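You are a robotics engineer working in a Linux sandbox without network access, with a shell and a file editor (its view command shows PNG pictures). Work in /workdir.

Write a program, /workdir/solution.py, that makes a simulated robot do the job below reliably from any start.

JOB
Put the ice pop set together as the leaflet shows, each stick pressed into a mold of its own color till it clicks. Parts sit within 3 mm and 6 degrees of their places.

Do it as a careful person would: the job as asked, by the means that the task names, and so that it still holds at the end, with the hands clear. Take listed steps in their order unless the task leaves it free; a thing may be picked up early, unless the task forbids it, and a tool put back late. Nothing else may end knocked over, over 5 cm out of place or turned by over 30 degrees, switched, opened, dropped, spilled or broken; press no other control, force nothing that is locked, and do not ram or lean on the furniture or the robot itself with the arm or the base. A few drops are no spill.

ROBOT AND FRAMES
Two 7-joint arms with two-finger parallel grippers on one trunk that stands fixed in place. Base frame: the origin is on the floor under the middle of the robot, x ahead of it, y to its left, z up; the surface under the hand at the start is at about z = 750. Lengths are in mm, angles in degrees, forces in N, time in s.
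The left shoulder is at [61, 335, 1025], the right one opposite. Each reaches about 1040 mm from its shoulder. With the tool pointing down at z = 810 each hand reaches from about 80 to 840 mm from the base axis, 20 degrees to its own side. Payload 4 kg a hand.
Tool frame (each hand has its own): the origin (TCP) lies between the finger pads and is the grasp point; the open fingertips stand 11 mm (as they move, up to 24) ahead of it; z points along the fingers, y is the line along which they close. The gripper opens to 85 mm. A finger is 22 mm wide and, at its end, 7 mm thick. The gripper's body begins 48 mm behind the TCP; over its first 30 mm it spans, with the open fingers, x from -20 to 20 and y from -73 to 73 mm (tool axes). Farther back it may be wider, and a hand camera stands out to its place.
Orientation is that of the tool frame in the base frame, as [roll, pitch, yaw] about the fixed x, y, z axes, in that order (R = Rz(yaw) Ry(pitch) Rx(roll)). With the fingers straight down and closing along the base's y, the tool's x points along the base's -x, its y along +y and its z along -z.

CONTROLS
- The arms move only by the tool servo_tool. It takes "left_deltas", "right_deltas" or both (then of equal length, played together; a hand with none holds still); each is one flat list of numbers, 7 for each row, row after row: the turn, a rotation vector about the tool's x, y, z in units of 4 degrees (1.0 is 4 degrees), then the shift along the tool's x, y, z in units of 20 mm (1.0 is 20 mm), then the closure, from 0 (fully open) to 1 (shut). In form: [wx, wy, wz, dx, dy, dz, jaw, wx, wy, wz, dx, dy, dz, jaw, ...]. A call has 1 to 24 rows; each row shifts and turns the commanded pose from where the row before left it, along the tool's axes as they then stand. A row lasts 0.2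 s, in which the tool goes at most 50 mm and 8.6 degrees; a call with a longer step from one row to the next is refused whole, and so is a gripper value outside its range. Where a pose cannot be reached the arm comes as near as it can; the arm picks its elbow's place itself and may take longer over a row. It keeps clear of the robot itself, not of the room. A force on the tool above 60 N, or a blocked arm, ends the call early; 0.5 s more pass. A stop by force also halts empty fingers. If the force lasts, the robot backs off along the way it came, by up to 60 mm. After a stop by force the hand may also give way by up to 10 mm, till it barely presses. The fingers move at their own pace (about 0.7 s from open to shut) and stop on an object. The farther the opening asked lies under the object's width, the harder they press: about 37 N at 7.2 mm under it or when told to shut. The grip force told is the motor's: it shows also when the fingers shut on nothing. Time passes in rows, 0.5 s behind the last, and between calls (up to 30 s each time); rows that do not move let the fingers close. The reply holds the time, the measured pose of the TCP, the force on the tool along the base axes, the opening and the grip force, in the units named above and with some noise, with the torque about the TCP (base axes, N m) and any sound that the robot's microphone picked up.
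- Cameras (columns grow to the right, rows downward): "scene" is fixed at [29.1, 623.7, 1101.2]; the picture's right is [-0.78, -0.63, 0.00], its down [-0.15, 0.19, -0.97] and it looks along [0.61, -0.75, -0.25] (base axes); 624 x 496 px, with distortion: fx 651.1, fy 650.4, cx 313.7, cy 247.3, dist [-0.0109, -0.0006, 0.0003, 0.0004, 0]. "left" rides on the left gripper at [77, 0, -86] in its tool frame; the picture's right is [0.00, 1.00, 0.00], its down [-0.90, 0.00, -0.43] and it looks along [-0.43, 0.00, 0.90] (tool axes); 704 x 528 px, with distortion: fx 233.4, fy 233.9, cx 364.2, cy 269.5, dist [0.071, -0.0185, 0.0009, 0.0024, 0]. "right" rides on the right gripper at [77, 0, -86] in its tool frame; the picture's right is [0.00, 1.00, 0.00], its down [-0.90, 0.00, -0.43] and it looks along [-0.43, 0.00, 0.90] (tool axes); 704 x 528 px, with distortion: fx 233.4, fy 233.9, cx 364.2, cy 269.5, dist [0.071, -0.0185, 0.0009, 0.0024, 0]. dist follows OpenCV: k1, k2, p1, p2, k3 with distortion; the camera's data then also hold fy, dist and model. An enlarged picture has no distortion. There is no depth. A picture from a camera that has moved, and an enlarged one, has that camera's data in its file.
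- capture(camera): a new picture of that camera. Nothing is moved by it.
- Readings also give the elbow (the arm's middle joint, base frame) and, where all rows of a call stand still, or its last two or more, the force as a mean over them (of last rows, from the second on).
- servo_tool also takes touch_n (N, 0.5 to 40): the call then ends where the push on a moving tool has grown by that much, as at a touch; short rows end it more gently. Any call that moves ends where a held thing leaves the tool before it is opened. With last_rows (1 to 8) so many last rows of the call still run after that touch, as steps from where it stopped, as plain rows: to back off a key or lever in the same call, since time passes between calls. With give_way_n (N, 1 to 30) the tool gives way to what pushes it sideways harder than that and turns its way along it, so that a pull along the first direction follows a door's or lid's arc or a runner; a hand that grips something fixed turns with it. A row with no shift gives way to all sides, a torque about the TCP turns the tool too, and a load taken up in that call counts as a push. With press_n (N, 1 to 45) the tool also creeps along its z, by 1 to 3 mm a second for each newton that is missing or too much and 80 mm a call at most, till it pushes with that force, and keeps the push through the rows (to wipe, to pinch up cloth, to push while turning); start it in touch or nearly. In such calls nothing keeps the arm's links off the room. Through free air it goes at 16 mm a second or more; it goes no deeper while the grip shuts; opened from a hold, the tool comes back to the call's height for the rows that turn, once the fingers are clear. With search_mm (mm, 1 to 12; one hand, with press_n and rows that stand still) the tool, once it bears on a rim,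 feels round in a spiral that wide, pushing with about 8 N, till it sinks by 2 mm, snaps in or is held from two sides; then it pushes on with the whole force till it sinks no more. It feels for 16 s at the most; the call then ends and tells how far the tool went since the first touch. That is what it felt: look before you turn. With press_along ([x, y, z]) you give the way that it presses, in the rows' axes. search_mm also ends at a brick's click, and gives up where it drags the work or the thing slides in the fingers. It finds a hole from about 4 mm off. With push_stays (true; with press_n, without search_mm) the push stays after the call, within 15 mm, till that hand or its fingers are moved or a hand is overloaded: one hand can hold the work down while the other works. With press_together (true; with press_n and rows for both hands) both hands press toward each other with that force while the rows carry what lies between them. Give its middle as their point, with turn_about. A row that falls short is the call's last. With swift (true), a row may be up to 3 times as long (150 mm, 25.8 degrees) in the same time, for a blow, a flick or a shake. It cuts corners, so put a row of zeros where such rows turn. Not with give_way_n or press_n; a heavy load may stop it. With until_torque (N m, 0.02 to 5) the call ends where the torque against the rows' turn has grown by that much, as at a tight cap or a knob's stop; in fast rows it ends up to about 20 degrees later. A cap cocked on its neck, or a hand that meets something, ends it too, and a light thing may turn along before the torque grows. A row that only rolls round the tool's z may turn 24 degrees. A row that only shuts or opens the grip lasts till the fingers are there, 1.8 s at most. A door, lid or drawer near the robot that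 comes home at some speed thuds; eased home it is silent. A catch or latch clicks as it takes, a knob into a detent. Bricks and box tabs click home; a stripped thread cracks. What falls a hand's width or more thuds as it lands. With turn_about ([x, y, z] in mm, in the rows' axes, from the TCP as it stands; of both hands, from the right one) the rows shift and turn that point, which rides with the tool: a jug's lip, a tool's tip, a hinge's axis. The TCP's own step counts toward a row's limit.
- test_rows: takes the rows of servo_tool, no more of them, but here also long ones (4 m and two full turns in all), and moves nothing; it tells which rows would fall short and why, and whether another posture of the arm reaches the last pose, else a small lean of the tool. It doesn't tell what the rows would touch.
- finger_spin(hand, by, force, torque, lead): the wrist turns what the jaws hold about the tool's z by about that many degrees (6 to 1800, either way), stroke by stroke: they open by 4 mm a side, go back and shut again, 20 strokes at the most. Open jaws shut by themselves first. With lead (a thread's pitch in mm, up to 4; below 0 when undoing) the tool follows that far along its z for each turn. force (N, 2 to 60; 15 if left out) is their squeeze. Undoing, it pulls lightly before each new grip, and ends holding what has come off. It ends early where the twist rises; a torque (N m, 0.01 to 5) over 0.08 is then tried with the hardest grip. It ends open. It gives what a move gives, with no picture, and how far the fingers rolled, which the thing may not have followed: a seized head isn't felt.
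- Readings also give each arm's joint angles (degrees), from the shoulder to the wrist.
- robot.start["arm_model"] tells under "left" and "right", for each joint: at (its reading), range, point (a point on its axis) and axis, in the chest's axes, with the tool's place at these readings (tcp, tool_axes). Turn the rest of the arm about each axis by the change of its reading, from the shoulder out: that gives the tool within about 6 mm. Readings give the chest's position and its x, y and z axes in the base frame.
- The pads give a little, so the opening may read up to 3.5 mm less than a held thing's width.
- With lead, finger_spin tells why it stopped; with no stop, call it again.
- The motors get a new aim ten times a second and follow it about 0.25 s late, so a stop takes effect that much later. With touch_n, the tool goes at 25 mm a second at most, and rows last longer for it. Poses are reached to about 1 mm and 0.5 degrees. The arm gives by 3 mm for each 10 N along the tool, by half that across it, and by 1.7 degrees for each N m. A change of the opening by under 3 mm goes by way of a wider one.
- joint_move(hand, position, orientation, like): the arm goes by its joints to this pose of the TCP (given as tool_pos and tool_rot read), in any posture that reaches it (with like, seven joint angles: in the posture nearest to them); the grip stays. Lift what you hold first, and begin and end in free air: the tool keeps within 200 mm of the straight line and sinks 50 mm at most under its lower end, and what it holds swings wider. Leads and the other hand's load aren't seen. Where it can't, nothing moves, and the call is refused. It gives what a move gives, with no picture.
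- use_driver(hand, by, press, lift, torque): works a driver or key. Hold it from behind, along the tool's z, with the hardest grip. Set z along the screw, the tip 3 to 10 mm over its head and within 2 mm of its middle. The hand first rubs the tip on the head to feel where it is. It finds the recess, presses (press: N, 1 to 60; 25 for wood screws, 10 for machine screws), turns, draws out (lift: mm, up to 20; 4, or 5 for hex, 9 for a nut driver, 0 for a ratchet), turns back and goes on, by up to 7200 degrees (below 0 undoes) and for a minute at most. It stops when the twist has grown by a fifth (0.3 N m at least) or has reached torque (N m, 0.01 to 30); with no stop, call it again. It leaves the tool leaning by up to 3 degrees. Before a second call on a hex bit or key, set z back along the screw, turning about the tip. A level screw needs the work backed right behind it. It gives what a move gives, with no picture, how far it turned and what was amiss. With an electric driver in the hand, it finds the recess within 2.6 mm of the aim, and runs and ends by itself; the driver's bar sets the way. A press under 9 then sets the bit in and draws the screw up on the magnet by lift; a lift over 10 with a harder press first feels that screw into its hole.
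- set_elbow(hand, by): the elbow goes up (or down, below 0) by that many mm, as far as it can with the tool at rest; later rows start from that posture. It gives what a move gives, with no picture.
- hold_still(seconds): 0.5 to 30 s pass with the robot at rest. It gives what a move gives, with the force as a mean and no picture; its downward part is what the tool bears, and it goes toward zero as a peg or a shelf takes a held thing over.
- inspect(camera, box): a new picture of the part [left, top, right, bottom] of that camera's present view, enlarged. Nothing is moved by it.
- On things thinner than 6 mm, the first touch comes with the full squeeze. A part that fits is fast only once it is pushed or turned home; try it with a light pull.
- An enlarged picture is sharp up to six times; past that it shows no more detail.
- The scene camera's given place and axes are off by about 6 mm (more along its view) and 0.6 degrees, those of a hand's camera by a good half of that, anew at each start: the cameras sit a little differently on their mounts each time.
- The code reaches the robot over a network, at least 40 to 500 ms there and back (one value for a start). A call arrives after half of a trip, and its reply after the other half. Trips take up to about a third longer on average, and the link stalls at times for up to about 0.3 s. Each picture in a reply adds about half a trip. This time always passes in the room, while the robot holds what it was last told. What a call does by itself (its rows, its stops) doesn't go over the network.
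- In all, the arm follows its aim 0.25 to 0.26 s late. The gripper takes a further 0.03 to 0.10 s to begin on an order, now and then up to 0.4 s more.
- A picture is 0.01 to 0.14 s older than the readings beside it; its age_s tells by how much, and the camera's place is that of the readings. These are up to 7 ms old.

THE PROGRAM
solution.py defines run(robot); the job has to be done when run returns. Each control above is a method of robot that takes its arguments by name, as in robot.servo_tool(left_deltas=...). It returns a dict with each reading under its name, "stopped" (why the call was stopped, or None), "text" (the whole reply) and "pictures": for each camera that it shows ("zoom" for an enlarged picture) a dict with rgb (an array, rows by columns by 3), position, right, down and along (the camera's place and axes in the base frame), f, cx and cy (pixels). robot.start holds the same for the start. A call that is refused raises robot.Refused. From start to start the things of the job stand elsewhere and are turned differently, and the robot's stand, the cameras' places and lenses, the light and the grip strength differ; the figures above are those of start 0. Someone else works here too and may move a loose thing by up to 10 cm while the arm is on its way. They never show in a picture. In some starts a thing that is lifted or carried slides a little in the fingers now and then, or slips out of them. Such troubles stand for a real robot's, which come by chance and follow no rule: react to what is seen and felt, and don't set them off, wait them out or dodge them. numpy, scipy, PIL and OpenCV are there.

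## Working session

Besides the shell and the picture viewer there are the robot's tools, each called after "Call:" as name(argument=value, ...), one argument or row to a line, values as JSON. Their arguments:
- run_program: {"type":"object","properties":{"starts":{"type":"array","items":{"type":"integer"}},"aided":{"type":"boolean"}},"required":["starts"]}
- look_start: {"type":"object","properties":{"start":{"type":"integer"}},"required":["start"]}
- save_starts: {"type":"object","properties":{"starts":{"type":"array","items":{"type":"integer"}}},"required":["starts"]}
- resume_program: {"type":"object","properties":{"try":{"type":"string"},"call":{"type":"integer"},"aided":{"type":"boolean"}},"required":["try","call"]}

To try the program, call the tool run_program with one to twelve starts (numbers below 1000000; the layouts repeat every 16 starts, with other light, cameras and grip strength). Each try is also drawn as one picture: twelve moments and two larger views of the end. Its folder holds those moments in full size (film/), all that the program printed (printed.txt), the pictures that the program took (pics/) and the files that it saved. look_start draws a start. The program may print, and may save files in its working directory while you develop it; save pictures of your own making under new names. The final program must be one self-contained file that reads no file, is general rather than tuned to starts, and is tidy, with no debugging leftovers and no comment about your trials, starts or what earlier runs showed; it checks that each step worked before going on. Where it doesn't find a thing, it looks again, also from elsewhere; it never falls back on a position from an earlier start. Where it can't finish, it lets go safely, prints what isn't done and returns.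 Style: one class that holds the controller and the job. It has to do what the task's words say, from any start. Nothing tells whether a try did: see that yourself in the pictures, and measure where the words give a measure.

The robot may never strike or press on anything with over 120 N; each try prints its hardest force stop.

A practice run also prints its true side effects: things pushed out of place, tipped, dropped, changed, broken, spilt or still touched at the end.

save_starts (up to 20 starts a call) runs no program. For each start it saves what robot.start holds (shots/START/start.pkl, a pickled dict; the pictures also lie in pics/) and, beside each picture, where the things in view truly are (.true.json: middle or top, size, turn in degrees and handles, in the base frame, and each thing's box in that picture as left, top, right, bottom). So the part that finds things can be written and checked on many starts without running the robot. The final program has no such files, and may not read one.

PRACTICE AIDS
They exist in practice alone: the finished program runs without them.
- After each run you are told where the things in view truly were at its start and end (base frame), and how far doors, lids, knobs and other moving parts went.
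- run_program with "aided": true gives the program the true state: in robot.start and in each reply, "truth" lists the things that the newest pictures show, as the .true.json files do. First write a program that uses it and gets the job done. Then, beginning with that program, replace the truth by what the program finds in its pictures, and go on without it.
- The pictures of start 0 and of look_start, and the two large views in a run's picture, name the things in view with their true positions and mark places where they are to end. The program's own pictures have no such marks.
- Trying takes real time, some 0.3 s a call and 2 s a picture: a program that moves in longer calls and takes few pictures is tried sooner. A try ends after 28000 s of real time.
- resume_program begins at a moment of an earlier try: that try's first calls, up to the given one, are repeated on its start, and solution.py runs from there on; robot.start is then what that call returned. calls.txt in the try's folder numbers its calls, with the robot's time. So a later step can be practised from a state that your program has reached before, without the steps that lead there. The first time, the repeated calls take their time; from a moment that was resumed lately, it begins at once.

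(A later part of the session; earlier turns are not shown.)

```bash
cd /workdir && sed -n 1,520p src/c_job.py
```

```text
# ------------------------------------------------------------------------------ the job

STEPS = ('leg', 'plate', 'mold', 'stick')
# How far above its seat each part is clear of what takes it, and the push that seats it.
ENTRY = {'leg': 20, 'plate': 14, 'mold': 70, 'stick': 50}
PUSH = {'leg': 10, 'plate': 10, 'mold': 6, 'stick': 15}
# Molds and sticks have play; by more than so many degrees they may not be left askew.
TWIST = {'leg': np.inf, 'plate': np.inf, 'mold': 2.5, 'stick': 3.5}
# Lower than this above its seat a stick binds in its mold and would lift it.
BINDING = 28
# The tilts in which each part rests on the table, and the radius of a view that holds it.
RESTS = {'leg': [(90, -90)], 'plate': [(0,)], 'mold': [(0,), (86, -86)], 'stick': [(104, -104)]}
SIZE = {'leg': 65, 'plate': 125, 'mold': 65, 'stick': 65}
OTHER = {'left': 'right', 'right': 'left'}
HALF_TURNS = pose(rotation=turn('z', (0, 180)))
HEADINGS = range(0, 360, 45)


class Trouble(Exception):
    """A step did not go as planned."""


class Assembler:
    """Finds the parts with the hand cameras and fits them, one hand working at a time."""

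    def __init__(self, robot):
        self.robot, self.reading = robot, robot.start
        chest = pose(self.reading['chest position'], np.transpose(self.reading['chest axes']))
        self.arms = {hand: read_arm(robot.start['arm_model'][hand], chest) for hand in SIDES}
        self.scene_camera = robot.start['pictures']['scene']['position']
        self.mounts = dict.fromkeys(SIDES, MOUNT)
        self.closure = dict.fromkeys(SIDES, 0)
        self.random = np.random.default_rng(0)
        self.parked, self.held, self.setbacks, self.clicked = set(), None, 0, False
        self.fixtures, self.parts, self.places = [], [], []
        # Until the board is found, the hands keep high above the middle of the table.
        self.board, self.table = pose((560, 0, 775)), 870
        self.ground = skin([box((780, 1100), (-500, 500), (1030, 1040))], 10)

    # ---- readings

    def tool(self, hand):
        return pose(self.reading[f'{hand}_tool_pos'], turn('xyz', self.reading[f'{hand}_tool_rot']))

    def joints(self, hand):
        return np.array(self.reading[f'{hand}_joint angles'])

    def opening(self, hand):
        return np.float64(self.reading[f'{hand}_gripper_width'])

    def holds(self, hand):
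        return self.held is not None and self.held.hand == hand

    # ---- free room

    def room(self, things, middle=None):
        """The terrain with these things in it: all of it roughly, or finely round a middle."""
        points = np.vstack([self.ground] + [apply(thing.pose, surface(thing.kind, 1.6))
                                            for thing in things])
        if middle is None:
            return terrain(points, (500, 0), 900, 4, [8], self.table)
        return terrain(points, middle, 130, 1, CROWDING, self.table)

    def others(self, thing):
        return [other for other in self.parts if other is not thing]

    def loose(self):
        return [thing for thing in self.parts if not thing.seated]

    def lying(self):
        return self.others(self.held and self.held.thing)

    def outer_points(self, hand):
        """Points on a hand and on what it holds, in the tool's frame."""
        points = [HAND_POINTS, thinned(opened(FINGER_POINTS, self.opening(hand)), 8)]
        if self.holds(hand):
            points.append(apply(inv(self.held.grasp), surface(self.held.thing.kind, 8)))
        return np.vstack(points)

    def ceiling(self):
        """A height that is well above all the parts that are not in a hand."""
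        tops = [body[..., 2].max() for body in bodies(self.lying()) + self.fixtures]
        return max(tops, default=self.table) + 22

    def aloft(self, hand, tool):
        """A tool pose, raised until the hand and its load are above all the parts."""
        lowest = apply(tool, self.outer_points(hand))[:, 2].min()
        return raised(tool, max(self.ceiling() - lowest, 0))

    def inward(self, points):
        """The shift that takes each point to where a dropped part would not bounce off the table."""
        offset = points - self.board[:3, 3]
        return np.clip(offset, (-160, -360, -np.inf), (np.inf, 400, np.inf)) - offset

    def hand_room(self, tools, things):
        """How far the hand's body and the wrist stay above some things, for each pose."""
        return headroom(self.room(things), apply(tools, HAND_POINTS))[8]

    # ---- motion

    def servo(self, hand, rows, **options):
        for first in range(0, len(rows), 24):
            deltas = [float(value) for row in rows[first:first + 24]
                      for value in (*row[:3] / 4, *row[3:] / 20, self.closure[hand])]
            self.reading = self.robot.servo_tool(**{f'{hand}_deltas': deltas}, **options)
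            self.clicked |= bool(re.search('heard:.*(snap|click)', self.reading['text']))
            if self.reading['stopped']:
                break
        self.check_hold(hand)

    def check_hold(self, hand):
        if self.holds(hand) and self.opening(hand) < self.held.width / 2:
            raise Trouble(f'the {name(self.held.thing)} slipped out')

    def slide(self, hand, goal, step, **options):
        """Goes straight to a pose, so many mm a row, and tells how far above it the tool ends."""
        way = difference(self.tool(hand), goal)
        count = int(max(norm(way[3:]) / step, norm(way[:3]) / 5)) + 1
        poses = motion(np.linspace(0 * way, way, count + 1))
        self.servo(hand, [difference(*pair) for pair in zip(poses, poses[1:])], **options)
        return self.tool(hand)[2, 3] - goal[2, 3]

    def grip(self, hand, opening):
        closure = float(np.clip(1 - opening / 85, 0, 1))
        if closure != self.closure[hand]:
            self.closure[hand] = closure
            self.servo(hand, [np.zeros(6)])

    def rise(self, hand):
        """Draws a hand straight up, gently at first, until it is above all the parts."""
        goal = self.aloft(hand, self.tool(hand))
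        if goal[2, 3] > self.tool(hand)[2, 3] + 30:
            self.slide(hand, raised(self.tool(hand), 22), 6)
        if goal[2, 3] > self.tool(hand)[2, 3] + 3 and self.slide(hand, goal, 22) < -15:
            raise Trouble(f'the {hand} hand could not rise')

    def draw_in(self, hand):
        """Carries a part that lay near the table's edge inward, low over the table, if there is room."""
        tool, land, points = self.tool(hand), self.room(self.lying()), self.outer_points(hand)
        for share, height in product((1, .6), (30, 55, 80)):
            shift = share * self.inward(tool[:3, 3])
            path = pose(np.linspace(0 * shift, shift, 12)) @ raised(tool, height)
            if (norm(shift) > 25 and headroom(land, apply(path, points))[8].min() > 12
                    and self.within_reach(hand, self.aloft(hand, path[-1]), 45)):
                LOG('draw in', shift, height)
                self.slide(hand, path[0], 6)
                self.slide(hand, path[-1], 12)
                return

    def within_reach(self, hand, goal, change):
        """Whether the arm reaches a pose with no joint turned by more than some degrees."""
        angles, strain = postures(self.arms[hand], goal[None])
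        return (np.isfinite(strain) & (abs(angles - self.joints(hand)).max(-1) < change)).any()

    def hop(self, hand, goal, angles):
        """One move by the joints, to the posture nearest to some angles; tells if it was taken."""
        orientation = Rotation.from_matrix(goal[:3, :3]).as_euler('xyz', degrees=True)
        try:
            self.reading = self.robot.joint_move(hand=hand, position=goal[:3, 3].tolist(),
                                                 orientation=orientation.tolist(), like=angles.tolist())
        except self.robot.Refused:
            return False
        self.check_hold(hand)
        if self.reading['stopped']:
            raise Trouble(f"the {hand} arm was stopped: {self.reading['stopped']}")
        return True

    def edge(self, hand, goal):
        """A short move in the arm's present posture: by the joints if it can, as that is more exact."""
        if not (self.within_reach(hand, goal, 35) and self.hop(hand, goal, self.joints(hand))):
            self.slide(hand, goal, 5, touch_n=8)
        if norm(difference(goal, self.tool(hand))) > 5:
            raise Trouble(f'the {hand} hand fell short of its aim')

    def swing(self, hand, end, goal=None):
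        """Turns the joints evenly to some angles, in pieces over which the tool keeps fairly straight.

        No piece ends with the wrist stretched out, where a pose leaves the posture open.
        """
        path = np.linspace(self.joints(hand), end, 21)
        tools = forward(self.arms[hand], path)[0]
        track = tools[:, :3, 3]
        if (norm(track - np.linspace(track[0], track[-1], 21), axis=1).max() < 150
                and track[:, 2].min() > track[[0, -1], 2].min() - 35
                and self.hop(hand, tools[-1] if goal is None else goal, end)):
            return True
        middle = path[max(range(4, 17), key=lambda k: min(abs(path[k, 5]), 20) - abs(k - 10))]
        return abs(end - path[0]).max() > 25 and self.swing(hand, middle) and self.swing(hand, end, goal)

    def links(self, hand, angles):
        """The tool's poses and points along the arm, from the shoulder out, for rows of joint angles."""
        tools, joints = forward(self.arms[hand], angles)
        chain = [joints[:, 1], joints[:, 3], joints[:, 5], tools[:, :3, 3]]
        return tools, np.hstack([np.linspace(*pair, 5, axis=1) for pair in zip(chain, chain[1:])])

    def ways(self, hand, start, end, first_spread):
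        """Lists of postures by which the arm passes all things and the other arm, direct ones first."""
        land, points = self.room(self.lying()), self.outer_points(hand)
        other_arm = self.links(OTHER[hand], self.joints(OTHER[hand])[None])[1][0]

        def clearances(first, last):
            tools, arm = self.links(hand, np.linspace(first, last, int(abs(last - first).max() / 2) + 2))
            x, y, _ = (tools[:, :3, 3] - self.board[:3, 3]).T
            over_table = np.minimum(x + 240, 480 - abs(y))
            return np.array([headroom(land, apply(tools, points))[8] - 12,
                             headroom(land, arm[:, 4:10])[8] - 90,
                             norm(arm[:, :, None] - other_arm, axis=-1).min((1, 2)) - 190,
                             norm(arm - self.scene_camera, axis=-1).min(1) - 130,
                             arm[:, 10:, 0].min(1) - 165, 660 - abs(tools[:, 1, 3]),
                             over_table if self.holds(hand) else tools[:, 0, 3]])

        least = np.minimum(np.minimum(clearances(start, start), clearances(end, end)) - 3, 0)[:, :1]
        limits = self.arms[hand].limits + [[12], [-12]]
        for spread in np.linspace(first_spread, 45, 120):
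            via = np.clip((start + end) / 2 + spread * self.random.normal(size=7), *limits)
            way = [via, end] if spread else [end]
            if all((clearances(*pair) > least).all() for pair in zip([start] + way, way)):
                yield way

    def travel(self, hand, goals, then=None, prices=0):
        """Takes a hand to the handiest of some poses, in a posture that also suits the pose after it."""
        self.parked.discard(hand)
        goals, spread = np.reshape(goals, (-1, 4, 4)), 0
        angles, strain = postures(self.arms[hand], goals)
        if then is not None:
            strain = np.maximum(strain, np.minimum(postures(self.arms[hand], then[None])[1], 50))
        nearest = norm(self.links(hand, angles.reshape(-1, 7))[1] - self.scene_camera, axis=-1).min(1)
        strain += np.reshape(prices, (-1, 1)) + np.maximum(190 - nearest, 0).reshape(strain.shape) / 10
        for _ in range(8):
            cost = strain + abs(angles - self.joints(hand)).max(-1) / 50
            index = np.unravel_index(cost.argmin(), cost.shape)
            if np.isinf(cost[index]):
                break
            way = next(self.ways(hand, self.joints(hand), angles[index], spread), None)
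            LOG('travel', hand, way and len(way), self.joints(hand).round(), angles[index].round(), round(cost[index], 1))
            if way and all(self.swing(hand, via) for via in way[:-1]) and self.swing(hand, way[-1], goals[index[0]]):
                return
            strain[abs(angles - angles[index]).max(-1) < (1 if way else 25)] = np.inf
            spread = 15 if way else spread
        raise Trouble(f'the {hand} arm has no free way')

    def park(self, hand):
        """Takes a hand aside, to where its camera overlooks the other's work."""
        if hand not in self.parked:
            goals = [aimed(np.array((350, y * SIDES[hand], 1170)), self.board[:3, 3] + (0, 0, 70), heading)
                     for y, heading in product((560, 510, 450), HEADINGS)]
            self.travel(hand, goals, prices=np.repeat((0, 2, 4), len(HEADINGS)))
            self.parked.add(hand)

    # ---- looking

    def look(self, hand, target, radius):
        """An enlarged picture of what lies within a radius of the target."""
        camera, tool = self.robot.start['pictures'][hand], self.tool(hand)
        view = Record(hand=hand, tool=tool, pose=tool @ self.mounts[hand], f=camera['f'],
                      centre=np.array((camera['cx'], camera['cy'])),
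                      hands=hand_solids(tool, self.opening(hand))[:-len(WRIST)]
                      + hand_solids(self.tool(OTHER[hand]), self.opening(OTHER[hand])))
        size = np.array(camera['rgb'].shape[1::-1])
        middle, depth = project(view, np.array(target))
        half = size / 2 * np.clip(2 * radius * view.f / depth / size[1], 1 / 6, 1)
        middle = np.clip(middle, half, size - half)
        frame = np.r_[middle - half, middle + half].astype(int)
        reply = self.robot.inspect(camera=hand, box=frame.tolist())
        picture = reply['pictures']['zoom']
        view.f, view.centre = picture['f'], np.array((picture['cx'], picture['cy']))
        view.maps = colour_maps(picture['rgb'])
        KEEP(self, view, picture, reply)
        return view

    def look_from(self, hand, eye, target, radius, headings=HEADINGS):
        """A picture from a given place; after a setback, from a slightly different one each time."""
        eye = eye + self.random.uniform(-1, 1, 3) * (35, 35, 10) * (self.setbacks > 0)
        self.park(OTHER[hand])
        self.grip(hand, 85)
        self.travel(hand, [aimed(eye, target, heading) for heading in headings])
        return self.look(hand, target, radius)

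    def look_with_both(self, target, radius):
        return [self.look(hand, target, radius) for hand in SIDES]

    def sights(self, thing, views):
        """Some views, each with the cover of all that may hide a part there."""
        return [(view, cover(view, self.fixtures + bodies(self.others(thing)))) for view in views]

    def find_board(self):
        """Finds the foot and the plate, and on them measures how the cameras sit on the hands."""
        views = [self.look_from(hand, (x, 130 * side, 1150), (560 + x / 8, 50 * side, 770), 330)
                 for hand, side in SIDES.items() for x in (580, 380)[::side]]
        plate = find_white('plate', views, [776])
        foot = find_white('foot', views, [775], plate)
        mounts = dict(self.mounts)
        if calibrate(views, [foot, plate], mounts) < .6:
            raise Trouble('the foot and the plate are not to be seen')
        self.mounts, self.parts = mounts, [foot, plate]
        self.lay_out(foot)
        middle = apply(foot.pose, np.array([(0, 70, 0)]))[0]
        for hand, side in list(SIDES.items())[::-1]:
            for x, y, z, heading in ((-110, 0, 250, 210), (-30, -40, 250, 290), (-10, 30, 230, 370)):
                views.append(self.look_from(hand, middle + (x, y * side, z), middle, 150,
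                                            [(heading + by) * side for by in (-20, 0, 20)]))
            views.append(self.look(OTHER[hand], middle, 170))
        agreement = calibrate(views, [foot, plate], self.mounts)
        LOG('calibrated', agreement, foot.pose[:3, 3], plate.pose[:3, 3], [m[:3, 3] for m in self.mounts.values()])
        if agreement < .5:
            raise Trouble('the cameras could not be measured')
        self.lay_out(foot)

    def lay_out(self, foot):
        """Sets the board, its fixtures and the leaflet round the foot."""
        foot.seated = True
        self.board, self.table = foot.pose, foot.pose[2, 3] - 25
        self.fixtures = [apply(self.board, body) for body in FIXTURES]
        self.ground = apply(self.board, np.vstack([skin([BOARD[1:], PAGE], 2), skin([CLUTTER], 6),
                                                   skin(FIXTURES, 1.6)]))

    def read_leaflet(self):
        """Lists the places to be filled, with the colours that the leaflet gives them."""
        page = self.board @ LEAFLET
        panel = apply(page, np.array([(124, 72, 0)]))[0]
        for hand, offset in (('left', (-300, 120, 230)), ('right', (-280, 0, 220)), ('right', (-200, -80, 280))):
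            layout = read_panel(self.look_from(hand, panel + offset, panel, 110), page)
            if layout:
                break
        else:
            raise Trouble('the leaflet could not be read')

        def place(kind, colour, base, position, yaw=0, rank=0):
            self.places.append(Record(kind=kind, colour=colour, base=base, thing=None, rank=rank,
                                      load=None, offset=pose(position, turn('z', yaw))))
            return self.places[-1]

        foot = Record(thing=self.parts[0])
        plate = place('plate', 'white', foot, (0, 0, 77))
        for at in SOCKETS:
            place('leg', 'blue', foot, (*at, 35), 90).load = plate
        for at, colour in zip(HOLES, layout):
            mold = place('mold', colour, plate, (*at, -35), rank=at[0] != 0)
            mold.load = place('stick', colour, mold, (0, 0, 41), rank=at[1] < 0)
        self.places.sort(key=lambda place: (STEPS.index(place.kind), place.rank))

    def seat(self, place):
        """The pose that a part is to have in a place."""
        base = place.base
        return (base.thing.pose if base.thing else self.seat(base)) @ place.offset

    def nearest_seat(self, thing, place):
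        """Of the two ways round in which a part can sit in a place, the one nearer to its pose."""
        return max(self.seat(place) @ HALF_TURNS, key=lambda frame: frame[:3, 0] @ thing.pose[:3, 0])

    def within(self, thing, place, height=3.5, angle=6):
        """Whether a part stands true in a place of its own, at most so high above the seat."""
        error = difference(self.nearest_seat(thing, place), thing.pose)
        return ((thing.kind, thing.colour) == (place.kind, place.colour)
                and norm(error[:3]) < angle and norm(error[3:5]) < 3.5 and -3.5 < error[5] < height)

    def entered(self, thing, place):
        return self.within(thing, place, BINDING if thing.kind == 'stick' else ENTRY[thing.kind] / 2, 10)

    def settle(self, thing, place):
        """Counts a part as fitted, and from now on as turned the way that its place is."""
        if thing.kind == 'plate':
            thing.pose = thing.pose @ inv(self.nearest_seat(thing, place)) @ self.seat(place)
        else:
            thing.pose = self.seat(place)
        thing.seated, place.thing = True, thing

    def missing(self):
        wanted = [(place.kind, place.colour) for place in self.places]
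        for thing in self.parts[1:]:
            wanted.remove((thing.kind, thing.colour))
        return wanted

    def survey(self):
        """Looks over the whole table: checks the known parts and seeks the others."""
        middle = self.board[:3, 3]
        for attempt in range(3):
            views = []
            for hand in sorted(SIDES, key=self.parked.__contains__):
                for x, y in ((350, 80), (620, 70), (610, 270), (340, 270), (340, 450), (580, 460)):
                    eye = np.array((x, y * SIDES[hand] + middle[1] / 3, self.table + 335))
                    ahead = x - 50 if attempt == 1 else middle[0] + (x - 480) * .45
                    target = (ahead, eye[1] * (1.05 if attempt else .9), self.table + 20)
                    eye += ((0, 0, 0), (25, 30, 0), (-25, -30, 10))[attempt]
                    views.append(self.look_from(hand, eye, target, 330 if attempt else 270))
            self.update(views)
            if not self.missing():
                break
        LOG('survey', self.missing())

    def refit(self, thing, views, spread):
        sights = showing(self.sights(thing, views), thing.pose[:3, 3])
        fit = refine(thing, sights, spread) if sights else 0
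        lay_flat(thing, sights, fit)
        LOG('check', thing.colour, thing.kind, thing.seated, round(fit, 2), ERR(thing))
        return fit

    def fit_rack(self, frame, views):
        """Sets the foot at a pose with all that is fitted on it, and tells how well it fits there."""
        foot = self.parts[0]
        foot.pose = frame
        for place in self.places:
            if place.thing:
                place.thing.pose = self.seat(place)
        return self.refit(foot, views, SEATED)

    def check_rack(self, views):
        """Checks the fitted parts; one that is hard to see is vouched for by what it bears."""
        if self.fit_rack(self.parts[0].pose, views) < .55:
            frames = [self.parts[0].pose, find_white('foot', views, [self.table + 25]).pose,
                      raised(find_white('plate', views, [self.table + 102]).pose, -77)]
            fits = [self.fit_rack(frame, views) for frame in frames]
            best = np.argmax([max(fits[0] + .1, .5), *fits[1:]])
            self.fit_rack(frames[best], views)
        filled = [(place, place.thing) for place in self.places if place.thing]
        for place, thing in filled:
            thing.pose = self.seat(place)
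            thing.seated = self.refit(thing, views, SEATED) > .35 and self.within(thing, place)
            if thing.kind != 'plate':
                thing.pose = self.seat(place)
        for place, thing in filled:
            thing.seated |= bool(place.load and place.load.thing and place.load.thing.seated)
            place.thing = thing if thing.seated else None

    def update(self, views):
        """Brings the list of parts into agreement with some views."""
        self.check_rack(views)
        self.parts = [thing for thing in self.parts if thing.seated or self.refit(thing, views, FREE) > .7]
        if ('plate', 'white') in self.missing():
            plate = find_white('plate', views, self.table + np.array((14, 26, 45, 102)), self.parts[0])
            if self.refit(plate, views, FREE) > .6:
                self.parts.append(plate)
        # Of a mold that has dropped into a hole, little more than the rim shows.
        for place, colour in product(self.places, HUES):
            if place.kind == 'mold' and place.base.thing and ('mold', colour) in self.missing():
                thing = part('mold', colour, self.seat(place))
                if is_new(thing, self.parts) and self.refit(thing, views, PLACED) > .7:
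                    self.parts.append(thing)
        for least_fit in (.8, .7, .6):
            if self.missing():
                for thing in find_coloured(views, self.fixtures, self.parts, self.missing(), self.board, least_fit):
                    self.parts.append(thing)
                    LOG('found', thing.colour, thing.kind, round(thing.fit, 2), ERR(thing))
        for place, thing in product(self.places, self.parts):
            if not place.thing and place.base.thing and place.kind != 'stick' and self.within(thing, place):
                self.settle(thing, place)

    # ---- planning

    def strain(self, hand, tools, kind, frame):
        """The least strain with which an arm reaches each pose and lifts a part clear from there.

        It counts against a pose if the wrist comes over to where the other hand waits.
        """
        lift = max(self.ceiling() - apply(frame, surface(kind, 8))[:, 2].min(), 0)
        low, high = (postures(self.arms[hand], raised(tools, height))[1] for height in (0, lift))
        across = -SIDES[hand] * (tools[:, 1, 3] - 250 * tools[:, 1, 2])
        return np.maximum(low, high).min(1) + np.maximum(across - 230, 0) / 25

    def picks(self, thing, others, hands=tuple(SIDES)):
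        """The ways to take a part from among other things, cheapest first."""
        middle = thing.pose[:3, 3]
        grasp, width, cost, fitting = grasps(thing.kind)
        tools = thing.pose @ grasp
        keep = np.flatnonzero(tools[:, 2, 2] < -.45)
        keep = keep[self.hand_room(tools[keep], others + [thing]) > 3]
        near = self.room(others, middle)
        keep = keep[np.isfinite(crowding(near, tools[keep], width[keep]))]
        points = apply(thing.pose, surface(thing.kind, 1.6))
        own = terrain(points, middle, 130, 1, [1], 0)
        buried = ((near.maps[1] > own.maps[1] + 4) & cv2.erode(own.maps[1], np.ones((5, 5))).astype(bool)).sum()
        openings = width[keep] + np.array([[14], [7]])
        tight = np.array([crowding(near, tools[keep], opening) + crowding(own, tools[keep], opening) + price
                          for opening, price in zip(openings, (0, .6))])
        costs = cost[keep] + tight.min(0) + 2 * (1 + tools[keep, 2, 2]) + 20 * (buried > 25)
        costs += self.random.random(len(keep)) * min(self.setbacks, 4)
        openings = np.choose(tight.argmin(0), openings)[np.isfinite(costs)]
        keep, costs = keep[np.isfinite(costs)], costs[np.isfinite(costs)]
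        plans = [Record(thing=thing, hand=hand, grasp=grasp[index], width=width[index], opening=opening,
                        fitting=fitting[index], cost=total + .4 * (hand in self.parked))
                 for hand in hands
                 for index, opening, total in zip(keep, openings, costs + self.strain(hand, tools[keep], thing.kind, thing.pose))
                 if np.isfinite(total)]
        return sorted(plans, key=lambda plan: plan.cost)

    def placing(self, picks, targets, place=None, extra=0):
        """The cheapest of some picks that can also set the part at one of some poses, or None."""
        if not picks:
            return None
        others = self.others(picks[0].thing)
        land, near = self.room(others), self.room(others, targets[0, :3, 3])
        hands, openings, costs = map(np.array, zip(*((pick.hand, pick.width + 8, pick.cost) for pick in picks)))
        tools = targets[:, None] @ np.array([pick.grasp for pick in picks])
        costs = costs + np.reshape(extra, (-1, 1)) + np.where(tools[..., 2, 2] < .05, 0, np.inf)
        for target, row, total in zip(targets, tools, costs):
            for hand in SIDES:
                mine = np.flatnonzero((hands == hand) & np.isfinite(total))
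                total[mine] += np.where(headroom(land, apply(row[mine], HAND_POINTS))[8] > 5, 0, np.inf)
                mine = mine[np.isfinite(total[mine])]
                total[mine] += crowding(near, row[mine], openings[mine]) / 2
                mine = mine[np.isfinite(total[mine])]
                total[mine] += self.strain(hand, row[mine], picks[0].thing.kind, target)
        target, pick = np.unravel_index(costs.argmin(), costs.shape)
        if np.isinf(costs[target, pick]):
            return None
        return Record(**{**vars(picks[pick]), 'cost': costs[target, pick], 'target': targets[target], 'place': place})

    def plan_fitting(self, picks, place):
        """A plan to put a part straight into its place; a mold may be let go a little above it."""
        picks, plans = [pick for pick in picks if pick.fitting][:150], []
        if picks and self.entered(picks[0].thing, place):
            return self.placing(picks, self.nearest_seat(picks[0].thing, place)[None], place, -20)
        for drop in (0, 12, 23) if picks and place.kind == 'mold' else (0,):
            plans.append(self.placing(picks, raised(self.seat(place), drop) @ HALF_TURNS, place, drop / 10))
            if plans[-1] and plans[-1].cost < picks[0].cost + 3:
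                break
        return cheapest(plans)
```

```bash
cd /workdir && sed -n 520,840p src/c_job.py
```

```text
    def free_spots(self, radius, things):
        """Points on the table and the board, away from the rack, with level room round them."""
        spots = apply(self.board, np.array([(x, y, 0) for x, y in product(
            range(-450, 451, 30), range(-250, 181, 30)) if abs(x) > 240 or abs(y) > 140]))
        discs = spots[:, None] + skin([solid((0, radius, radius))], 8)
        depths = headroom(self.room(things), discs[:, :, None])[8]
        spots[:, 2] -= depths[:, 0]
        return spots[(np.ptp(depths, axis=1) < 1) & (depths[:, 0] > 10)]

    def plan_staging(self, picks, place=None):
        """A plan to lay a part on a free spot, handy for its place if one is given."""
        if not picks:
            return None
        thing, plans = picks[0].thing, []
        others, points = self.others(thing), surface(thing.kind, 3)
        spots = np.tile(self.free_spots(norm(points, axis=1).max() + 15, others), (8, 1))
        order = norm(spots - thing.pose[:3, 3], axis=1) + 3 * norm(self.inward(spots), axis=1)
        order *= self.random.uniform(.1, 1, len(spots)) ** .5
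        for attempt, spot in enumerate(spots[np.argsort(order)[:24]]):
            tilts = RESTS[thing.kind][attempt % len(RESTS[thing.kind])]
            rests = turn('x', tilts) if attempt < 18 else thing.pose[None, :3, :3]
            yaws = turn('z', self.random.uniform(0, 90) + np.arange(0, 360, 90))
            rests = (yaws[:, None] @ rests).reshape(-1, 3, 3)
            lowest = (points @ rests.swapaxes(1, 2))[..., 2].min(1)
            targets = pose(spot - np.outer(lowest, (0, 0, 1)), rests)
            turning = np.array([norm(difference(thing.pose, target)[:3]) for target in targets])
            price = norm(self.inward(spot)) / 40 + 5 * (attempt >= 18)
            plan = self.placing(picks[:60], targets, extra=turning / 150 + price)
            if plan and place:
                sequel = self.plan_fitting(self.picks(part(thing.kind, thing.colour, plan.target), others), place)
                plan.cost += sequel.cost if sequel else 30
            plans += [plan] if plan else []
            if len(plans) > 3 and cheapest(plans).cost < picks[0].cost + 10:
                break
        return cheapest(plans)

    def plan_return(self, plan):
        """A plan to get rid of the held part: onto the free table, or else where it came from."""
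        plan = self.plan_staging([plan]) or self.placing([plan], plan.origin[None])
        if not plan:
            raise Trouble('there is no room to lay the part down')
        return plan

    def blocks(self, thing, place):
        """Whether a part lies in a place or above it."""
        local = apply(inv(self.seat(place)) @ thing.pose, surface(thing.kind, 3))
        size = surface(place.kind, 8).max(0) + 3
        return ((abs(local[:, :2]) < size[:2]).all(1) & (local[:, 2] > -size[2])).any()

    def suits(self, thing, place):
        """Whether a part belongs in a place and no other part is in its way there."""
        return (thing.kind, thing.colour) == (place.kind, place.colour) and not any(
            self.blocks(other, place) for other in self.loose() if other is not thing)

    def hinders(self, thing):
        """Whether a loose part lies where another is to go, or where the rack would shut it in."""
        free = [place for place in self.places if not place.thing]
        if any(self.entered(thing, place) for place in free):
            return False
        if any(self.blocks(thing, place) for place in free):
            return True
        step, near = STEPS.index(thing.kind), abs(difference(self.parts[0].pose, thing.pose)[3:5]) < (240, 140)
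        if step < 2 or not near.all() or not free or STEPS.index(free[0].kind) >= step:
            return False
        rack = [part(place.kind, place.colour, self.seat(place)) for place in self.places
                if STEPS.index(place.kind) <= step]
        return not any(pick.cost < 10 and pick.width > 6 for pick in self.picks(thing, self.parts[:1] + rack))

    def plan_for(self, due):
        """A plan to fill one of some places, or to make that easier by laying a part elsewhere."""
        wanted = [pair for pair in product(self.loose(), due) if self.suits(*pair)]
        wanted = [pair for pair in wanted if self.entered(*pair)] or wanted
        wanted = [(self.picks(thing, self.others(thing)), thing, place) for thing, place in wanted]
        wanted.sort(key=lambda entry: entry[0][0].cost if entry[0] else np.inf)
        plan = None
        for picks, _, place in wanted:
            if picks and not (plan and plan.cost < picks[0].cost + 1):
                plan = cheapest([plan, self.plan_fitting(picks, place)])
        if plan and plan.cost < 10:
            return plan
        detours = []
        for picks, _, place in wanted:
            detours.append(self.plan_staging(picks, place))
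            if detours[-1] and detours[-1].cost < 18:
                return plan if plan and plan.cost < detours[-1].cost else detours[-1]
        for thing in self.loose():
            if not thing.moved and any(0 < norm(thing.pose[:3, 3] - other.pose[:3, 3]) < 120 for _, other, _ in wanted):
                detour = self.plan_staging(self.picks(thing, self.others(thing)))
                if detour and detour.cost < 18:
                    return detour
        return plan or cheapest(detours)

    def next_plan(self):
        """What to do next, or None if nothing is left that can be done."""
        free = [place for place in self.places if not place.thing]
        first, later = ([place for place in free if (place.kind, place.rank) == (free[0].kind, rank)]
                        for rank in (False, True))
        hindering = [self.picks(thing, self.others(thing)) for thing in self.loose() if self.hinders(thing)]
        for picks in sorted(filter(None, hindering), key=lambda picks: picks[0].cost):
            own = [place for place in first or later if self.suits(picks[0].thing, place)]
            plan = cheapest(self.plan_fitting(picks, place) for place in own) or self.plan_staging(picks)
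            if plan:
                return plan
        return self.plan_for(first) or self.plan_for(later)

    # ---- handling

    def fetch(self, plan):
        """Takes hold of a part, after a last look at it."""
        hand, thing = plan.hand, plan.thing
        self.park(OTHER[hand])
        self.grip(hand, plan.opening)
        self.travel(hand, self.aloft(hand, thing.pose @ plan.grasp), then=thing.pose @ plan.grasp)
        before, views = thing.pose, []
        for camera in (hand, OTHER[hand]):
            views.append(self.look(camera, before[:3, 3], SIZE[thing.kind] + 20))
            thing.pose = before
            fit = refine(thing, self.sights(thing, views), LEVEL)
            if fit > .7:
                break
        LOG('before grasp', round(fit, 2), difference(before, thing.pose), ERR(thing))
        if fit < .55 or norm(difference(before, thing.pose)) > 7:
            raise Trouble(f'the {name(thing)} is no longer where it was')
        goal = thing.pose @ plan.grasp
        room = headroom(self.room(self.parts), apply(goal, self.outer_points(hand)))[8]
        self.edge(hand, raised(goal, max(10 - room, 15)))
        short = self.slide(hand, goal, 5, touch_n=6)
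        LOG('down', round(short, 1), difference(goal, self.tool(hand)))
        if short > 3:
            raise Trouble(f'the {hand} hand met something on its way down')
        plan.grasp = plan.grasp @ pose(np.array((1, 0, 1)) * difference(goal, self.tool(hand))[3:])
        self.grip(hand, 0)
        LOG('width', self.opening(hand), plan.width)
        if not -4 < self.opening(hand) - plan.width < 3:
            self.grip(hand, plan.opening)
            raise Trouble(f'the {hand} hand missed the {name(thing)}')
        self.held, plan.origin = plan, thing.pose

    def regard(self, plan):
        """Measures how the part now lies in the hand, and where the part that takes it is."""
        thing, tool, base = plan.thing, self.tool(plan.hand), plan.place and plan.place.base.thing
        thing.pose = tool @ inv(plan.grasp)
        views = self.look_with_both((2 * thing.pose + plan.target)[:3, 3] / 3, SIZE[thing.kind] + 20)
        fit = find_held(thing, self.sights(thing, views), tool)
        LOG('in hand', round(fit, 2), difference(inv(thing.pose) @ tool, plan.grasp), ERR(thing))
        if fit < .4:
            raise Trouble(f'the {name(thing)} does not lie in the hand as it should')
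        plan.grasp = inv(thing.pose) @ tool
        if base:
            before = base.pose
            fit = refine(base, self.sights(base, views), NUDGED)
            LOG('base', round(fit, 2), difference(before, base.pose), ERR(base))
            if fit < .35:
                raise Trouble(f'the {name(base)} is no longer where it was')
            plan.target = base.pose @ inv(before) @ plan.target

    def press_home(self, plan):
        """Lowers the held part into its place; tells whether it got there, and a stick with a click."""
        hand, kind, goal = plan.hand, plan.thing.kind, plan.target @ plan.grasp
        gentle = {'mold': 12, 'stick': min(self.tool(hand)[2, 3] - goal[2, 3], BINDING)}
        if kind in gentle and self.slide(hand, raised(goal, gentle[kind]), 5, touch_n=5) > 3:
            LOG('early touch', difference(goal, self.tool(hand)), self.reading[f'{hand}_wrist_force'])
            return False
        # A part that is only being turned straight has been home already.
        self.clicked = plan.thing.turned
        beyond = 8 if kind == 'stick' else 0 if self.drop(plan) > 1 else 3
        left = self.slide(hand, raised(goal, -beyond), 2.5, touch_n=PUSH[kind]) - beyond
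        LOG('press', round(left, 1), (self.tool(hand) - goal)[:3, 3], self.reading[f'{hand}_wrist_force'], self.clicked)
        if not self.clicked and (left > 5 or kind == 'stick'):
            self.servo(hand, [np.zeros(6)] * 3, press_n=PUSH[kind] + 7, search_mm=3,
                       press_along=(-self.tool(hand)[2, :3]).tolist())
            left = self.tool(hand)[2, 3] - goal[2, 3]
            LOG('search', round(left, 1), (self.tool(hand) - goal)[:3, 3], self.reading[f'{hand}_wrist_force'], self.clicked)
        return self.clicked or left < (1 if kind == 'stick' else 5)

    def drop(self, plan):
        """How far above its seat the part is to be let go."""
        return plan.target[2, 3] - self.seat(plan.place)[2, 3] if plan.place else 0

    def offer(self, plan):
        """Carries the held part to just above its target and tries to set it there."""
        hand, goal, grasp = plan.hand, plan.target @ plan.grasp, plan.grasp
        entry = ENTRY[plan.thing.kind] - self.drop(plan) + 5 if plan.place else 15
        self.rise(hand)
        self.travel(hand, self.aloft(hand, goal), then=goal)
        if self.slide(hand, raised(goal, entry + 12), 5, touch_n=5) > 3:
            self.slide(hand, raised(self.tool(hand), 15), 5)
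        self.regard(plan)
        goal = plan.target @ plan.grasp
        if norm(difference(grasp, plan.grasp)) > 10 or self.hand_room(goal, self.lying()) < 0:
            self.held = plan.place and self.plan_fitting([plan], plan.place) or self.plan_return(plan)
            return False
        self.edge(hand, raised(goal, entry))
        return self.press_home(plan) if plan.place else self.set_down(plan)

    def deliver(self):
        """Takes the held part to its place or its spot on the table and lets go of it there."""
        plan = self.held
        home = plan.place and self.entered(plan.thing, plan.place) and self.press_home(plan)
        self.draw_in(plan.hand)
        for _ in range(4):
            if not home and not self.bound(self.held):
                home = self.offer(self.held)
        plan, thing, place = self.held, plan.thing, self.held.place
        if not home:
            raise Trouble(f'the {name(thing)} does not go in')
        self.release(plan)
        thing.pose, thing.moved = raised(plan.target, -self.drop(plan)), True
        self.rise(plan.hand)
        if place:
            self.confirm(thing, place)

    def confirm(self, thing, place):
        """Checks by sight that a part sits in its place; one that sits askew is turned straight."""
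        views = self.look_with_both(thing.pose[:3, 3], SIZE[thing.kind])
        fit = refine(thing, self.sights(thing, views), PLACED)
        twist = abs(difference(self.nearest_seat(thing, place), thing.pose)[2])
        LOG('placed', fit, difference(self.nearest_seat(thing, place), thing.pose), ERR(thing))
        if twist > TWIST[thing.kind] and fit > .6 and self.entered(thing, place) and not thing.turned:
            thing.turned = True
            picks = self.picks(thing, self.others(thing))
            plan = self.plan_fitting([pick for pick in picks if abs(pick.grasp[1, 1]) > .9] or picks, place)
            LOG('askew', plan and (plan.cost, plan.width))
            if plan:
                self.fetch(plan)
                return self.deliver()
        sits = fit > .35 and self.within(thing, place)
        self.settle(thing, place)
        if not sits:
            raise Trouble(f'the {name(thing)} may not sit in its place')
        self.setbacks = 0

    def set_down(self, plan):
        return self.slide(plan.hand, raised(plan.target @ plan.grasp, -1), 4, touch_n=3) < 8

    def bound(self, plan):
        """Whether the held part is a stick that binds in its mold."""
        plan.thing.pose = self.tool(plan.hand) @ inv(plan.grasp)
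        return plan.thing.kind == 'stick' and plan.place and self.entered(plan.thing, plan.place)

    def release(self, plan):
        self.held = None
        self.grip(plan.hand, plan.width + 8)

    def carries(self):
        """Whether a hand holds a part that is free to be carried."""
        plan = self.held
        return plan and self.opening(plan.hand) > plan.width / 2 and not self.bound(plan)

    def recover(self):
        """Lays down what is still held and draws the hands up."""
        if self.carries():
            try:
                self.held = self.plan_return(self.held)
                self.deliver()
            except Trouble as trouble:
                print(f'{trouble}; letting go')
        if self.held:
            plan, tool, carried = self.held, self.tool(self.held.hand), self.carries()
            self.held, self.parts = None, self.parts if self.bound(plan) else self.others(plan.thing)
            if carried:
                depth = max(self.hand_room(tool, self.parts) - 3, 0)
                self.slide(plan.hand, raised(tool, -depth), 4, touch_n=3)
            self.release(plan)
        for hand in SIDES:
            self.rise(hand)

    # ---- the whole job

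    def build(self):
        """Fits part after part, with a new survey after any trouble and once more at the end."""
        surveyed = False
        for _ in range(80):
            if self.setbacks > 9:
                return
            try:
                if not self.places:
                    self.find_board()
                    self.read_leaflet()
                if not surveyed:
                    self.recover()
                    self.survey()
                plan = self.next_plan()
                if plan is None and not surveyed:
                    return
                surveyed = plan is not None
                if plan:
                    LOG('PLAN', plan.thing.colour, plan.thing.kind, plan.thing.pose[:3, 3], plan.hand, plan.width, plan.opening, round(plan.cost, 1), plan.grasp[:3, 2], plan.target[:3, 3], bool(plan.place), self.reading['time'])
                    self.fetch(plan)
                    self.deliver()
            except Trouble as trouble:
                print(f'{trouble}; looking again')
                surveyed = False
                self.setbacks += 1

    def run(self):
        try:
            self.build()
            self.recover()
            for hand in SIDES:
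                self.park(hand)
        except Trouble as trouble:
            print(f'Stopped: {trouble}.')
        undone = [name(place) for place in self.places if not place.thing]
        if undone or not self.places:
            print('Not done:', ', '.join(undone) or 'the whole set')
        else:
            print('The set is put together.')


def name(thing):
    return f'{thing.colour} {thing.kind}'


def cheapest(plans):
    return min(filter(None, plans), key=lambda plan: plan.cost, default=None)


def run(robot):
    Assembler(robot).run()
```

```bash
cd /workdir && cat src/a_geometry.py
```

```text
"""Puts the ice pop set together in the leaflet's order: legs, rack plate, molds, sticks.

Poses are 4x4 matrices in millimetres. A part's own frame lies in its middle, with z up as
it stands in the finished set and x along its wider side.
"""
import re
from functools import lru_cache, reduce
from itertools import product
from types import SimpleNamespace as Record

import cv2
import numpy as np
from numpy.linalg import inv, norm
from scipy import ndimage
from scipy.spatial import KDTree
from scipy.spatial.transform import Rotation


# ---------------------------------------------------------------------------- geometry

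def pose(position=(0, 0, 0), rotation=np.eye(3)):
    position, rotation = np.asarray(position, float), np.asarray(rotation)
    frame = np.zeros(np.broadcast_shapes(position.shape[:-1], rotation.shape[:-2]) + (4, 4))
    frame[..., :3, :3], frame[..., :3, 3], frame[..., 3, 3] = rotation, position, 1
    return frame


def turn(axes, degrees):
    return Rotation.from_euler(axes, degrees, degrees=True).as_matrix()


def motion(vector):
    """The pose made of a rotation vector in degrees and a shift."""
    return pose(vector[..., 3:], Rotation.from_rotvec(vector[..., :3], degrees=True).as_matrix())


def difference(start, end):
    """The turn and shift from one pose to another, in the axes of the first."""
    step = inv(start) @ end
    return np.r_[Rotation.from_matrix(step[:3, :3]).as_rotvec(degrees=True), step[:3, 3]]


def raised(frame, height):
    return pose(np.multiply.outer(height, (0, 0, 1))) @ frame


def apply(frame, points):
    return points @ np.swapaxes(frame[..., :3, :3], -1, -2) + frame[..., None, :3, 3]


def unit(vectors):
    return vectors / (norm(vectors, axis=-1, keepdims=True) + 1e-12)


def solid(*sections, corner=None, at=(0, 0)):
    """A convex body as a stack of rings, from sections (z, half length, half width).

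    The rings are ellipses, or rectangles if a corner radius is given.
    """
    count = 11 if corner is None or corner > 5 else 4 if corner else 1
    angle = np.concatenate([np.linspace(0, np.pi / 2, count) + k * np.pi / 2 for k in range(4)])
    circle = np.stack([np.cos(angle), np.sin(angle)], 1)
    quadrant = np.repeat([(1, 1), (-1, 1), (-1, -1), (1, -1)], count, axis=0)
    rings = []
    for z, *half in sections:
        radius = np.array(half if corner is None else [min(corner, *half)] * 2)
        flat = at + quadrant * (half - radius) + radius * circle
        rings.append(np.c_[flat, np.full(len(flat), z)])
    return np.array(rings)


def prism(half, z, corner=0, at=(0, 0)):
    return solid((z[0], *half), (z[1], *half), corner=corner, at=at)


def box(x, y, z):
    return prism((np.ptp(x) / 2, np.ptp(y) / 2), z, at=(np.mean(x), np.mean(y)))


def along_loop(loop, step):
    """Evenly spaced points round a closed line, with the number of the edge each lies on."""
    sides = np.roll(loop, -1, 0) - loop
    ends = np.r_[0, np.cumsum(norm(sides, axis=1))]
    way = np.arange(step / 2, ends[-1], step)
    edge = np.searchsorted(ends, way) - 1
    return loop[edge] + unit(sides[edge]) * (way - ends[edge])[:, None], edge


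def thinned(points, step):
    return points[np.unique(np.round(points / step), axis=0, return_index=True)[1]]


def skin(solids, step):
    """Points all over some solids, about a step apart."""
    points = []
    for body in solids:
        rings = [0 * body[0] + body[0].mean(0), *body, 0 * body[0] + body[-1].mean(0)]
        points += list(body)
        for low, high in zip(rings, rings[1:]):
            for loop in np.linspace(low, high, int(norm(high - low, axis=1).max() / step) + 2):
                points.append(along_loop(loop, step)[0])
    return thinned(np.vstack(points), .7 * step)


# -------------------------------------------------------------------- the set's shapes

HOLES = list(product((-64, 0, 64), (32, -32)))
SOCKETS = [(-108, 0), (108, 0)]
SOLIDS = {
    'foot': [prism((124.4, 61.9), (-13, -7.7), 20)]
    + [prism((10.5, 31.5), (-7, 13), at=at) for at in SOCKETS],
    'plate': [prism((121.9, 56.9), (-14, -8), 18), prism((28, 5), (-8, 14))],
    'leg': [prism((25, 4), (-42, 28)), solid((28, 12, 4), (40, 12, 4), (42, 10, 2), corner=0)],
    'mold': [solid((-43, 15.4, 8.5), (-41, 17.4, 10.5), (27, 21, 12.6)),
             prism((25.4, 15.4), (27, 43), None)],
    'stick': [prism((6.1, 1.4), (-48, -4)), prism((15.5, 9.3), (-4, 2), None),
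              solid((2, 27, 16), (7, 27, 16), (8, 26, 15)),
              solid((8, 11, 5.5), (46, 11, 5.5), (48, 9, 3.5), corner=4)],
}
# The white parts are told by the rims of their upper faces; rims of openings run backwards.
RIMS = {
    'foot': [SOLIDS['foot'][0][1]]
    + [solid((12.2, 4.3, 25.4), corner=0, at=at)[0, ::-1] for at in SOCKETS],
    'plate': [SOLIDS['plate'][0][1]]
    + [solid((-8.8, 21.8, 13.1), at=at)[0, ::-1] for at in HOLES]
    + [solid((-8.8, 4.5, 12.5), corner=0, at=at)[0, ::-1] for at in SOCKETS],
}
# The board and what is fixed to it, seen from where the foot lies: x to the right, y away.
BOARD = box((-415, 415), (-95, 245), (-25, -13))
FIXTURES = [prism((101.5, 63), (-13, 9), 12, (-271, 0))]
FIXTURES += [prism((18, 12.5), (-13, 33), 4, at) for at in product((200, 270, 340), (-35, 35))]
FIXTURES += [prism((11, 31), (-13, 1), at=(x, 155)) for x in (-175, 175)]
# Other things stand beyond the left end of the work area.
CLUTTER = box((-900, -620), (-200, 390), (45, 47))
LEAFLET = pose((0, 248, -25), turn('x', 65))
PAGE = apply(LEAFLET, box((-205, 205), (0, 295), (-3, 3)))
HUES = {'red': (0, .7), 'yellow': (45, .72), 'green': (110, .52), 'blue': (210, .58)}


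@lru_cache(None)
def surface(kind, step):
    return skin(SOLIDS[kind], step)


# ------------------------------------------------------------------------ hand and arm

SIDES = {'left': 1, 'right': -1}
MOUNT = pose((77, 0, -86), turn('zy', (90, -25.5)))
FINGER = [box((-11, 11), (0, 7), (-37.5, 0)), box((-8, 8), (7, 13.5), (-36, -6.5)),
          box((-17, 17), (0, 20), (-44, -36)), box((-20, 20), (-32, 32), (-52, -44))]
PALM = solid((-101, 30, 40), (-87, 30, 66), (-55, 24, 66), (-30, 20, 52), corner=0)
WRIST = [prism((38, 38), (-145, -101), None), prism((46, 46), (-330, -145), None),
         box((-56, -30), (-18, 18), (-120, -82)), box((30, 101), (-16, 16), (-117, -81)),
         box((35, 75), (-46, 46), (-175, -143))]
FINGER_POINTS, HAND_POINTS = skin(FINGER, 4.5), skin([PALM] + WRIST, 16)
SWIVELS = np.arange(-80, 81, 10)


def fingertip(opening):
    """How far the fingertips stand ahead of the TCP."""
    return np.sqrt(57.5 ** 2 - (opening / 2 - 5.7) ** 2) - 33


def opened(points, opening):
    """Points of one finger, measured from the tip of its face, on both fingers of an open hand."""
    shift = np.stack([0 * opening, opening / 2, fingertip(opening)], -1)[..., None, :]
    return np.concatenate([points + shift, (points + shift) * (1, -1, 1)], -2)


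def hand_solids(tool, opening):
    """A hand as the cameras see it, without the room that is kept free between the fingers."""
    finger = FINGER[:2] + [box((-14, 14), (0, 18), (-44, -36)), box((-18, 18), (-1, 32), (-75, -44))]
    fingers = [half for body in finger for half in np.split(opened(body, opening), 2, axis=1)]
    return [apply(tool, body) for body in fingers + [PALM[:3]] + WRIST]


def twists(axes):
    """The angle about each axis of a chain, from the axis before it to the axis after it."""
    a, b, c = axes[..., :-2, :], axes[..., 1:-1, :], axes[..., 2:, :]
    return np.degrees(np.arctan2((np.cross(a, c) * b).sum(-1),
                                 (a * c).sum(-1) - (a * b).sum(-1) * (c * b).sum(-1)))


def read_arm(model, chest):
    points, axes = apply(chest, np.array(model['point'])), unit(model['axis'] @ chest[:3, :3].T)
    tool = chest @ pose(model['tcp'], np.transpose(model['tool_axes']))
    links = (np.diff([*points[1::2], tool[:3, 3]], axis=0) * axes[2::2]).sum(1)
    return Record(points=points, axes=axes, tool=tool, links=links, at=np.array(model['at']),
                  limits=np.transpose(model['range']), shoulder=np.r_[points[0, :2], points[1, 2]],
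                  bend=np.sign(np.cross(axes[2], axes[4]) @ axes[3]),
                  zero=model['at'] - twists(np.vstack([(1, 0, 0), axes, tool[:3, 1]])))


def forward(arm, angles):
    """The tool's poses and the joints' places for rows of joint angles."""
    frame, joints = np.tile(np.eye(4), (len(angles), 1, 1)), []
    for point, axis, angle in zip(arm.points, arm.axes, (angles - arm.at).T):
        joints.append(apply(frame, point[None])[:, 0])
        spin = Rotation.from_rotvec(np.outer(angle, axis), degrees=True).as_matrix()
        frame = frame @ pose(point, spin) @ pose(-point)
    return frame @ arm.tool, np.stack(joints, 1)


def postures(arm, tools):
    """The joint angles that reach each tool pose, and how strained each such posture is."""
    upper, fore, hand = abs(arm.links)
    pointing = tools[:, None, :3, 2]
    wrist = tools[:, None, :3, 3] - hand * pointing
    span, out = norm(wrist - arm.shoulder, axis=-1, keepdims=True), unit(wrist - arm.shoulder)
    across = unit(np.cross((0, 0, 1), out))
    lean = np.arccos(np.clip((upper ** 2 + span ** 2 - fore ** 2) / (2 * upper * span), -1, 1))
    swivel = np.radians(SWIVELS)[:, None]
    elbow = arm.shoulder + upper * (np.cos(lean) * out + np.sin(lean) * (
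        np.cos(swivel) * np.cross(out, across) + np.sin(swivel) * across))
    third, fifth, seventh = (np.sign(link) * unit(way) for link, way in zip(
        arm.links, (elbow - arm.shoulder, wrist - elbow, pointing)))
    angles = np.concatenate([twists(np.stack(np.broadcast_arrays(
        (1., 0, 0), arm.axes[0], second * unit(np.cross(arm.axes[0], third)), third,
        arm.bend * unit(np.cross(third, fifth)), fifth, sixth * unit(np.cross(fifth, seventh)),
        seventh, tools[:, None, :3, 1]), -2)) for second, sixth in product((1, -1), (1, -1))], 1)
    angles = (angles + arm.zero + 180) % 360 - 180
    margin = np.minimum(angles - arm.limits[0], arm.limits[1] - angles)
    strain = ((np.maximum(28 - margin, 0) / 12) ** 2).sum(-1) + np.tile(SWIVELS / 50, 4) ** 2
    strain += (np.maximum(25 - abs(angles[..., 5]), 0) / 15) ** 2
    strain += ((angles[..., :5:2] / 130) ** 2).sum(-1)
    possible = (margin.min(-1) > 7) & (span[..., 0] < upper + fore - 8) & (wrist[..., 0] > 170)
    return angles, np.where(possible, strain, np.inf)


# ------------------------------------------------------------------ free room and grasps

# Where fingers can bear on each part: the part's axis along which they close, the middle and
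# the half sizes of the strip they touch, the width, a price, and whether it serves for fitting.
GRIPS = {
    'leg': [('y', (0, 0, 26), (11, 14), 8, 0, True), ('x', (0, 0, 12), (4, 15), 50, 1, True),
            ('x', (0, 0, 36), (4, 5), 24, 1, True), ('x', (0, 0, -24), (4, 16), 50, 3, False),
            ('y', (14, 0, -7), (10, 32), 8, 3, False), ('y', (-14, 0, -7), (10, 32), 8, 3, False),
            ('z', (20, 0, -7), (4, 5), 70, 2, False), ('z', (-20, 0, -7), (4, 5), 70, 2, False)],
    'plate': [('y', (0, 0, 4), (14, 9), 10, 0, True), ('x', (0, 0, 4), (5, 9), 56, 1, True)],
    'mold': [('y', (0, 0, 35), (1.5, 8), 30.6, 0, True), ('x', (0, 0, 35), (1, 8), 50.8, .7, True),
             ('x', (0, 0, -15), (1, 18), 37.6, 3, False), ('y', (0, 0, -15), (1, 18), 22.6, 3, False)],
    'stick': [('x', (0, 0, 28), (1.5, 17), 22, 0, True), ('y', (0, 0, 28), (7, 17), 11, 0, True),
              ('x', (0, 0, -26), (1.4, 18), 12.2, 2, False),
              ('z', (0, 13, 5), (2, 9), 6, 2, False), ('z', (0, -13, 5), (2, 9), 6, 2, False)],
}
CLOSING = {'x': turn('z', 90), 'y': np.eye(3), 'z': np.roll(np.eye(3), 1, 0)}
CROWDING = {7: .3, 4: .7, 2: 2, 1: np.inf}


@lru_cache(None)
def grasps(kind):
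    """All ways to hold a part: the tool's pose in the part's frame, width, cost and use."""
    # A leg that lies flat leaves room only for the corners of slanting fingers.
    slight = kind == 'leg'
    rows, depths = [], (-9, -7.5, -5, -3.5) * slight + (-2, 1, 4, 8, 13)
    for axis, middle, half, width, price, fitting in GRIPS[kind]:
        contact, tip = pose(middle, CLOSING[axis]), fingertip(width)
        strip = np.array(list(product((-1, 0, 1), [0], np.linspace(-1, 1, 15)))) * (half[0], 0, half[1])
        body = apply(inv(contact), surface(kind, 3))
        body = body[(abs(body) < 70).all(1)]
        for angle, along, past in product(range(-180, 180, 15), (-5, 0, 5), depths):
            tool = pose((0, 0, along), turn('y', angle + 180)) @ pose((0, 0, past - tip))
            x, y, z = abs(apply(inv(tool), body) * (1, 1, 0)).T
            z = tip - apply(inv(tool), body)[:, 2]
            pinched = (x < 12.5) & (z > -1.5) & (y > width / 2 + 1) & (y < width / 2 + 14)
            pad = apply(inv(tool), strip)[:, ::2] - (0, tip)
            pad = pad[(abs(pad[:, 0]) < 10) & (pad[:, 1] < -1) & (pad[:, 1] > -35)]
            if pinched.any() or ((x < 22) & (z > 35)).any() or len(pad) < (3 if slight else 6):
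                continue
            cost = (price + max(22 - norm(np.ptp(pad, axis=0)), 0) / 8
                    + max(9 + pad[:, 1].min(), 0) / 4 + abs(pad[:, 0].mean()) / 10)
            for grasp in contact @ tool @ pose(rotation=turn('z', (0, 180))):
                x, _, z = apply(inv(grasp), SOLIDS[kind][0][0]).mean(0) - MOUNT[:3, 3]
                rows.append((grasp, width, cost + 2 * (kind != 'plate' and -x > .56 * z), fitting))
    return [np.array(column) for column in zip(*rows)]


def terrain(points, middle, reach, cell, margins, floor):
    """Maps of the greatest height round a middle, widened by each of the margins."""
    corner, size = middle[:2] - np.array(reach), 2 * reach // cell + 1
    index = np.rint((points[:, :2] - corner) / cell).astype(int)
    inside = ((index >= 0) & (index < size)).all(1)
    heights = np.full((size, size), floor, 'f4')
    np.maximum.at(heights, tuple(index[inside].T), points[inside, 2].astype('f4'))
    return Record(corner=corner, cell=cell, maps={margin: cv2.dilate(heights, cv2.getStructuringElement(
        cv2.MORPH_ELLIPSE, (2 * margin // cell + 1,) * 2)) for margin in margins})


def headroom(land, points):
    """For each margin, how far each set of points stays above the terrain."""
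    size = len(next(iter(land.maps.values())))
    index = np.clip(np.rint((points[..., :2] - land.corner) / land.cell), 0, size - 1).astype(int)
    index = index[..., 0] * size + index[..., 1]
    return {margin: (points[..., 2] - heights.take(index)).min(-1)
            for margin, heights in land.maps.items()}


def crowding(land, tools, openings):
    """A cost for how close the fingers come to the terrain, going straight down to each pose."""
    room = headroom(land, apply(tools, opened(FINGER_POINTS, openings)))
    return sum(np.where(room[margin] < 1.2, CROWDING[margin], 0) for margin in room)
```

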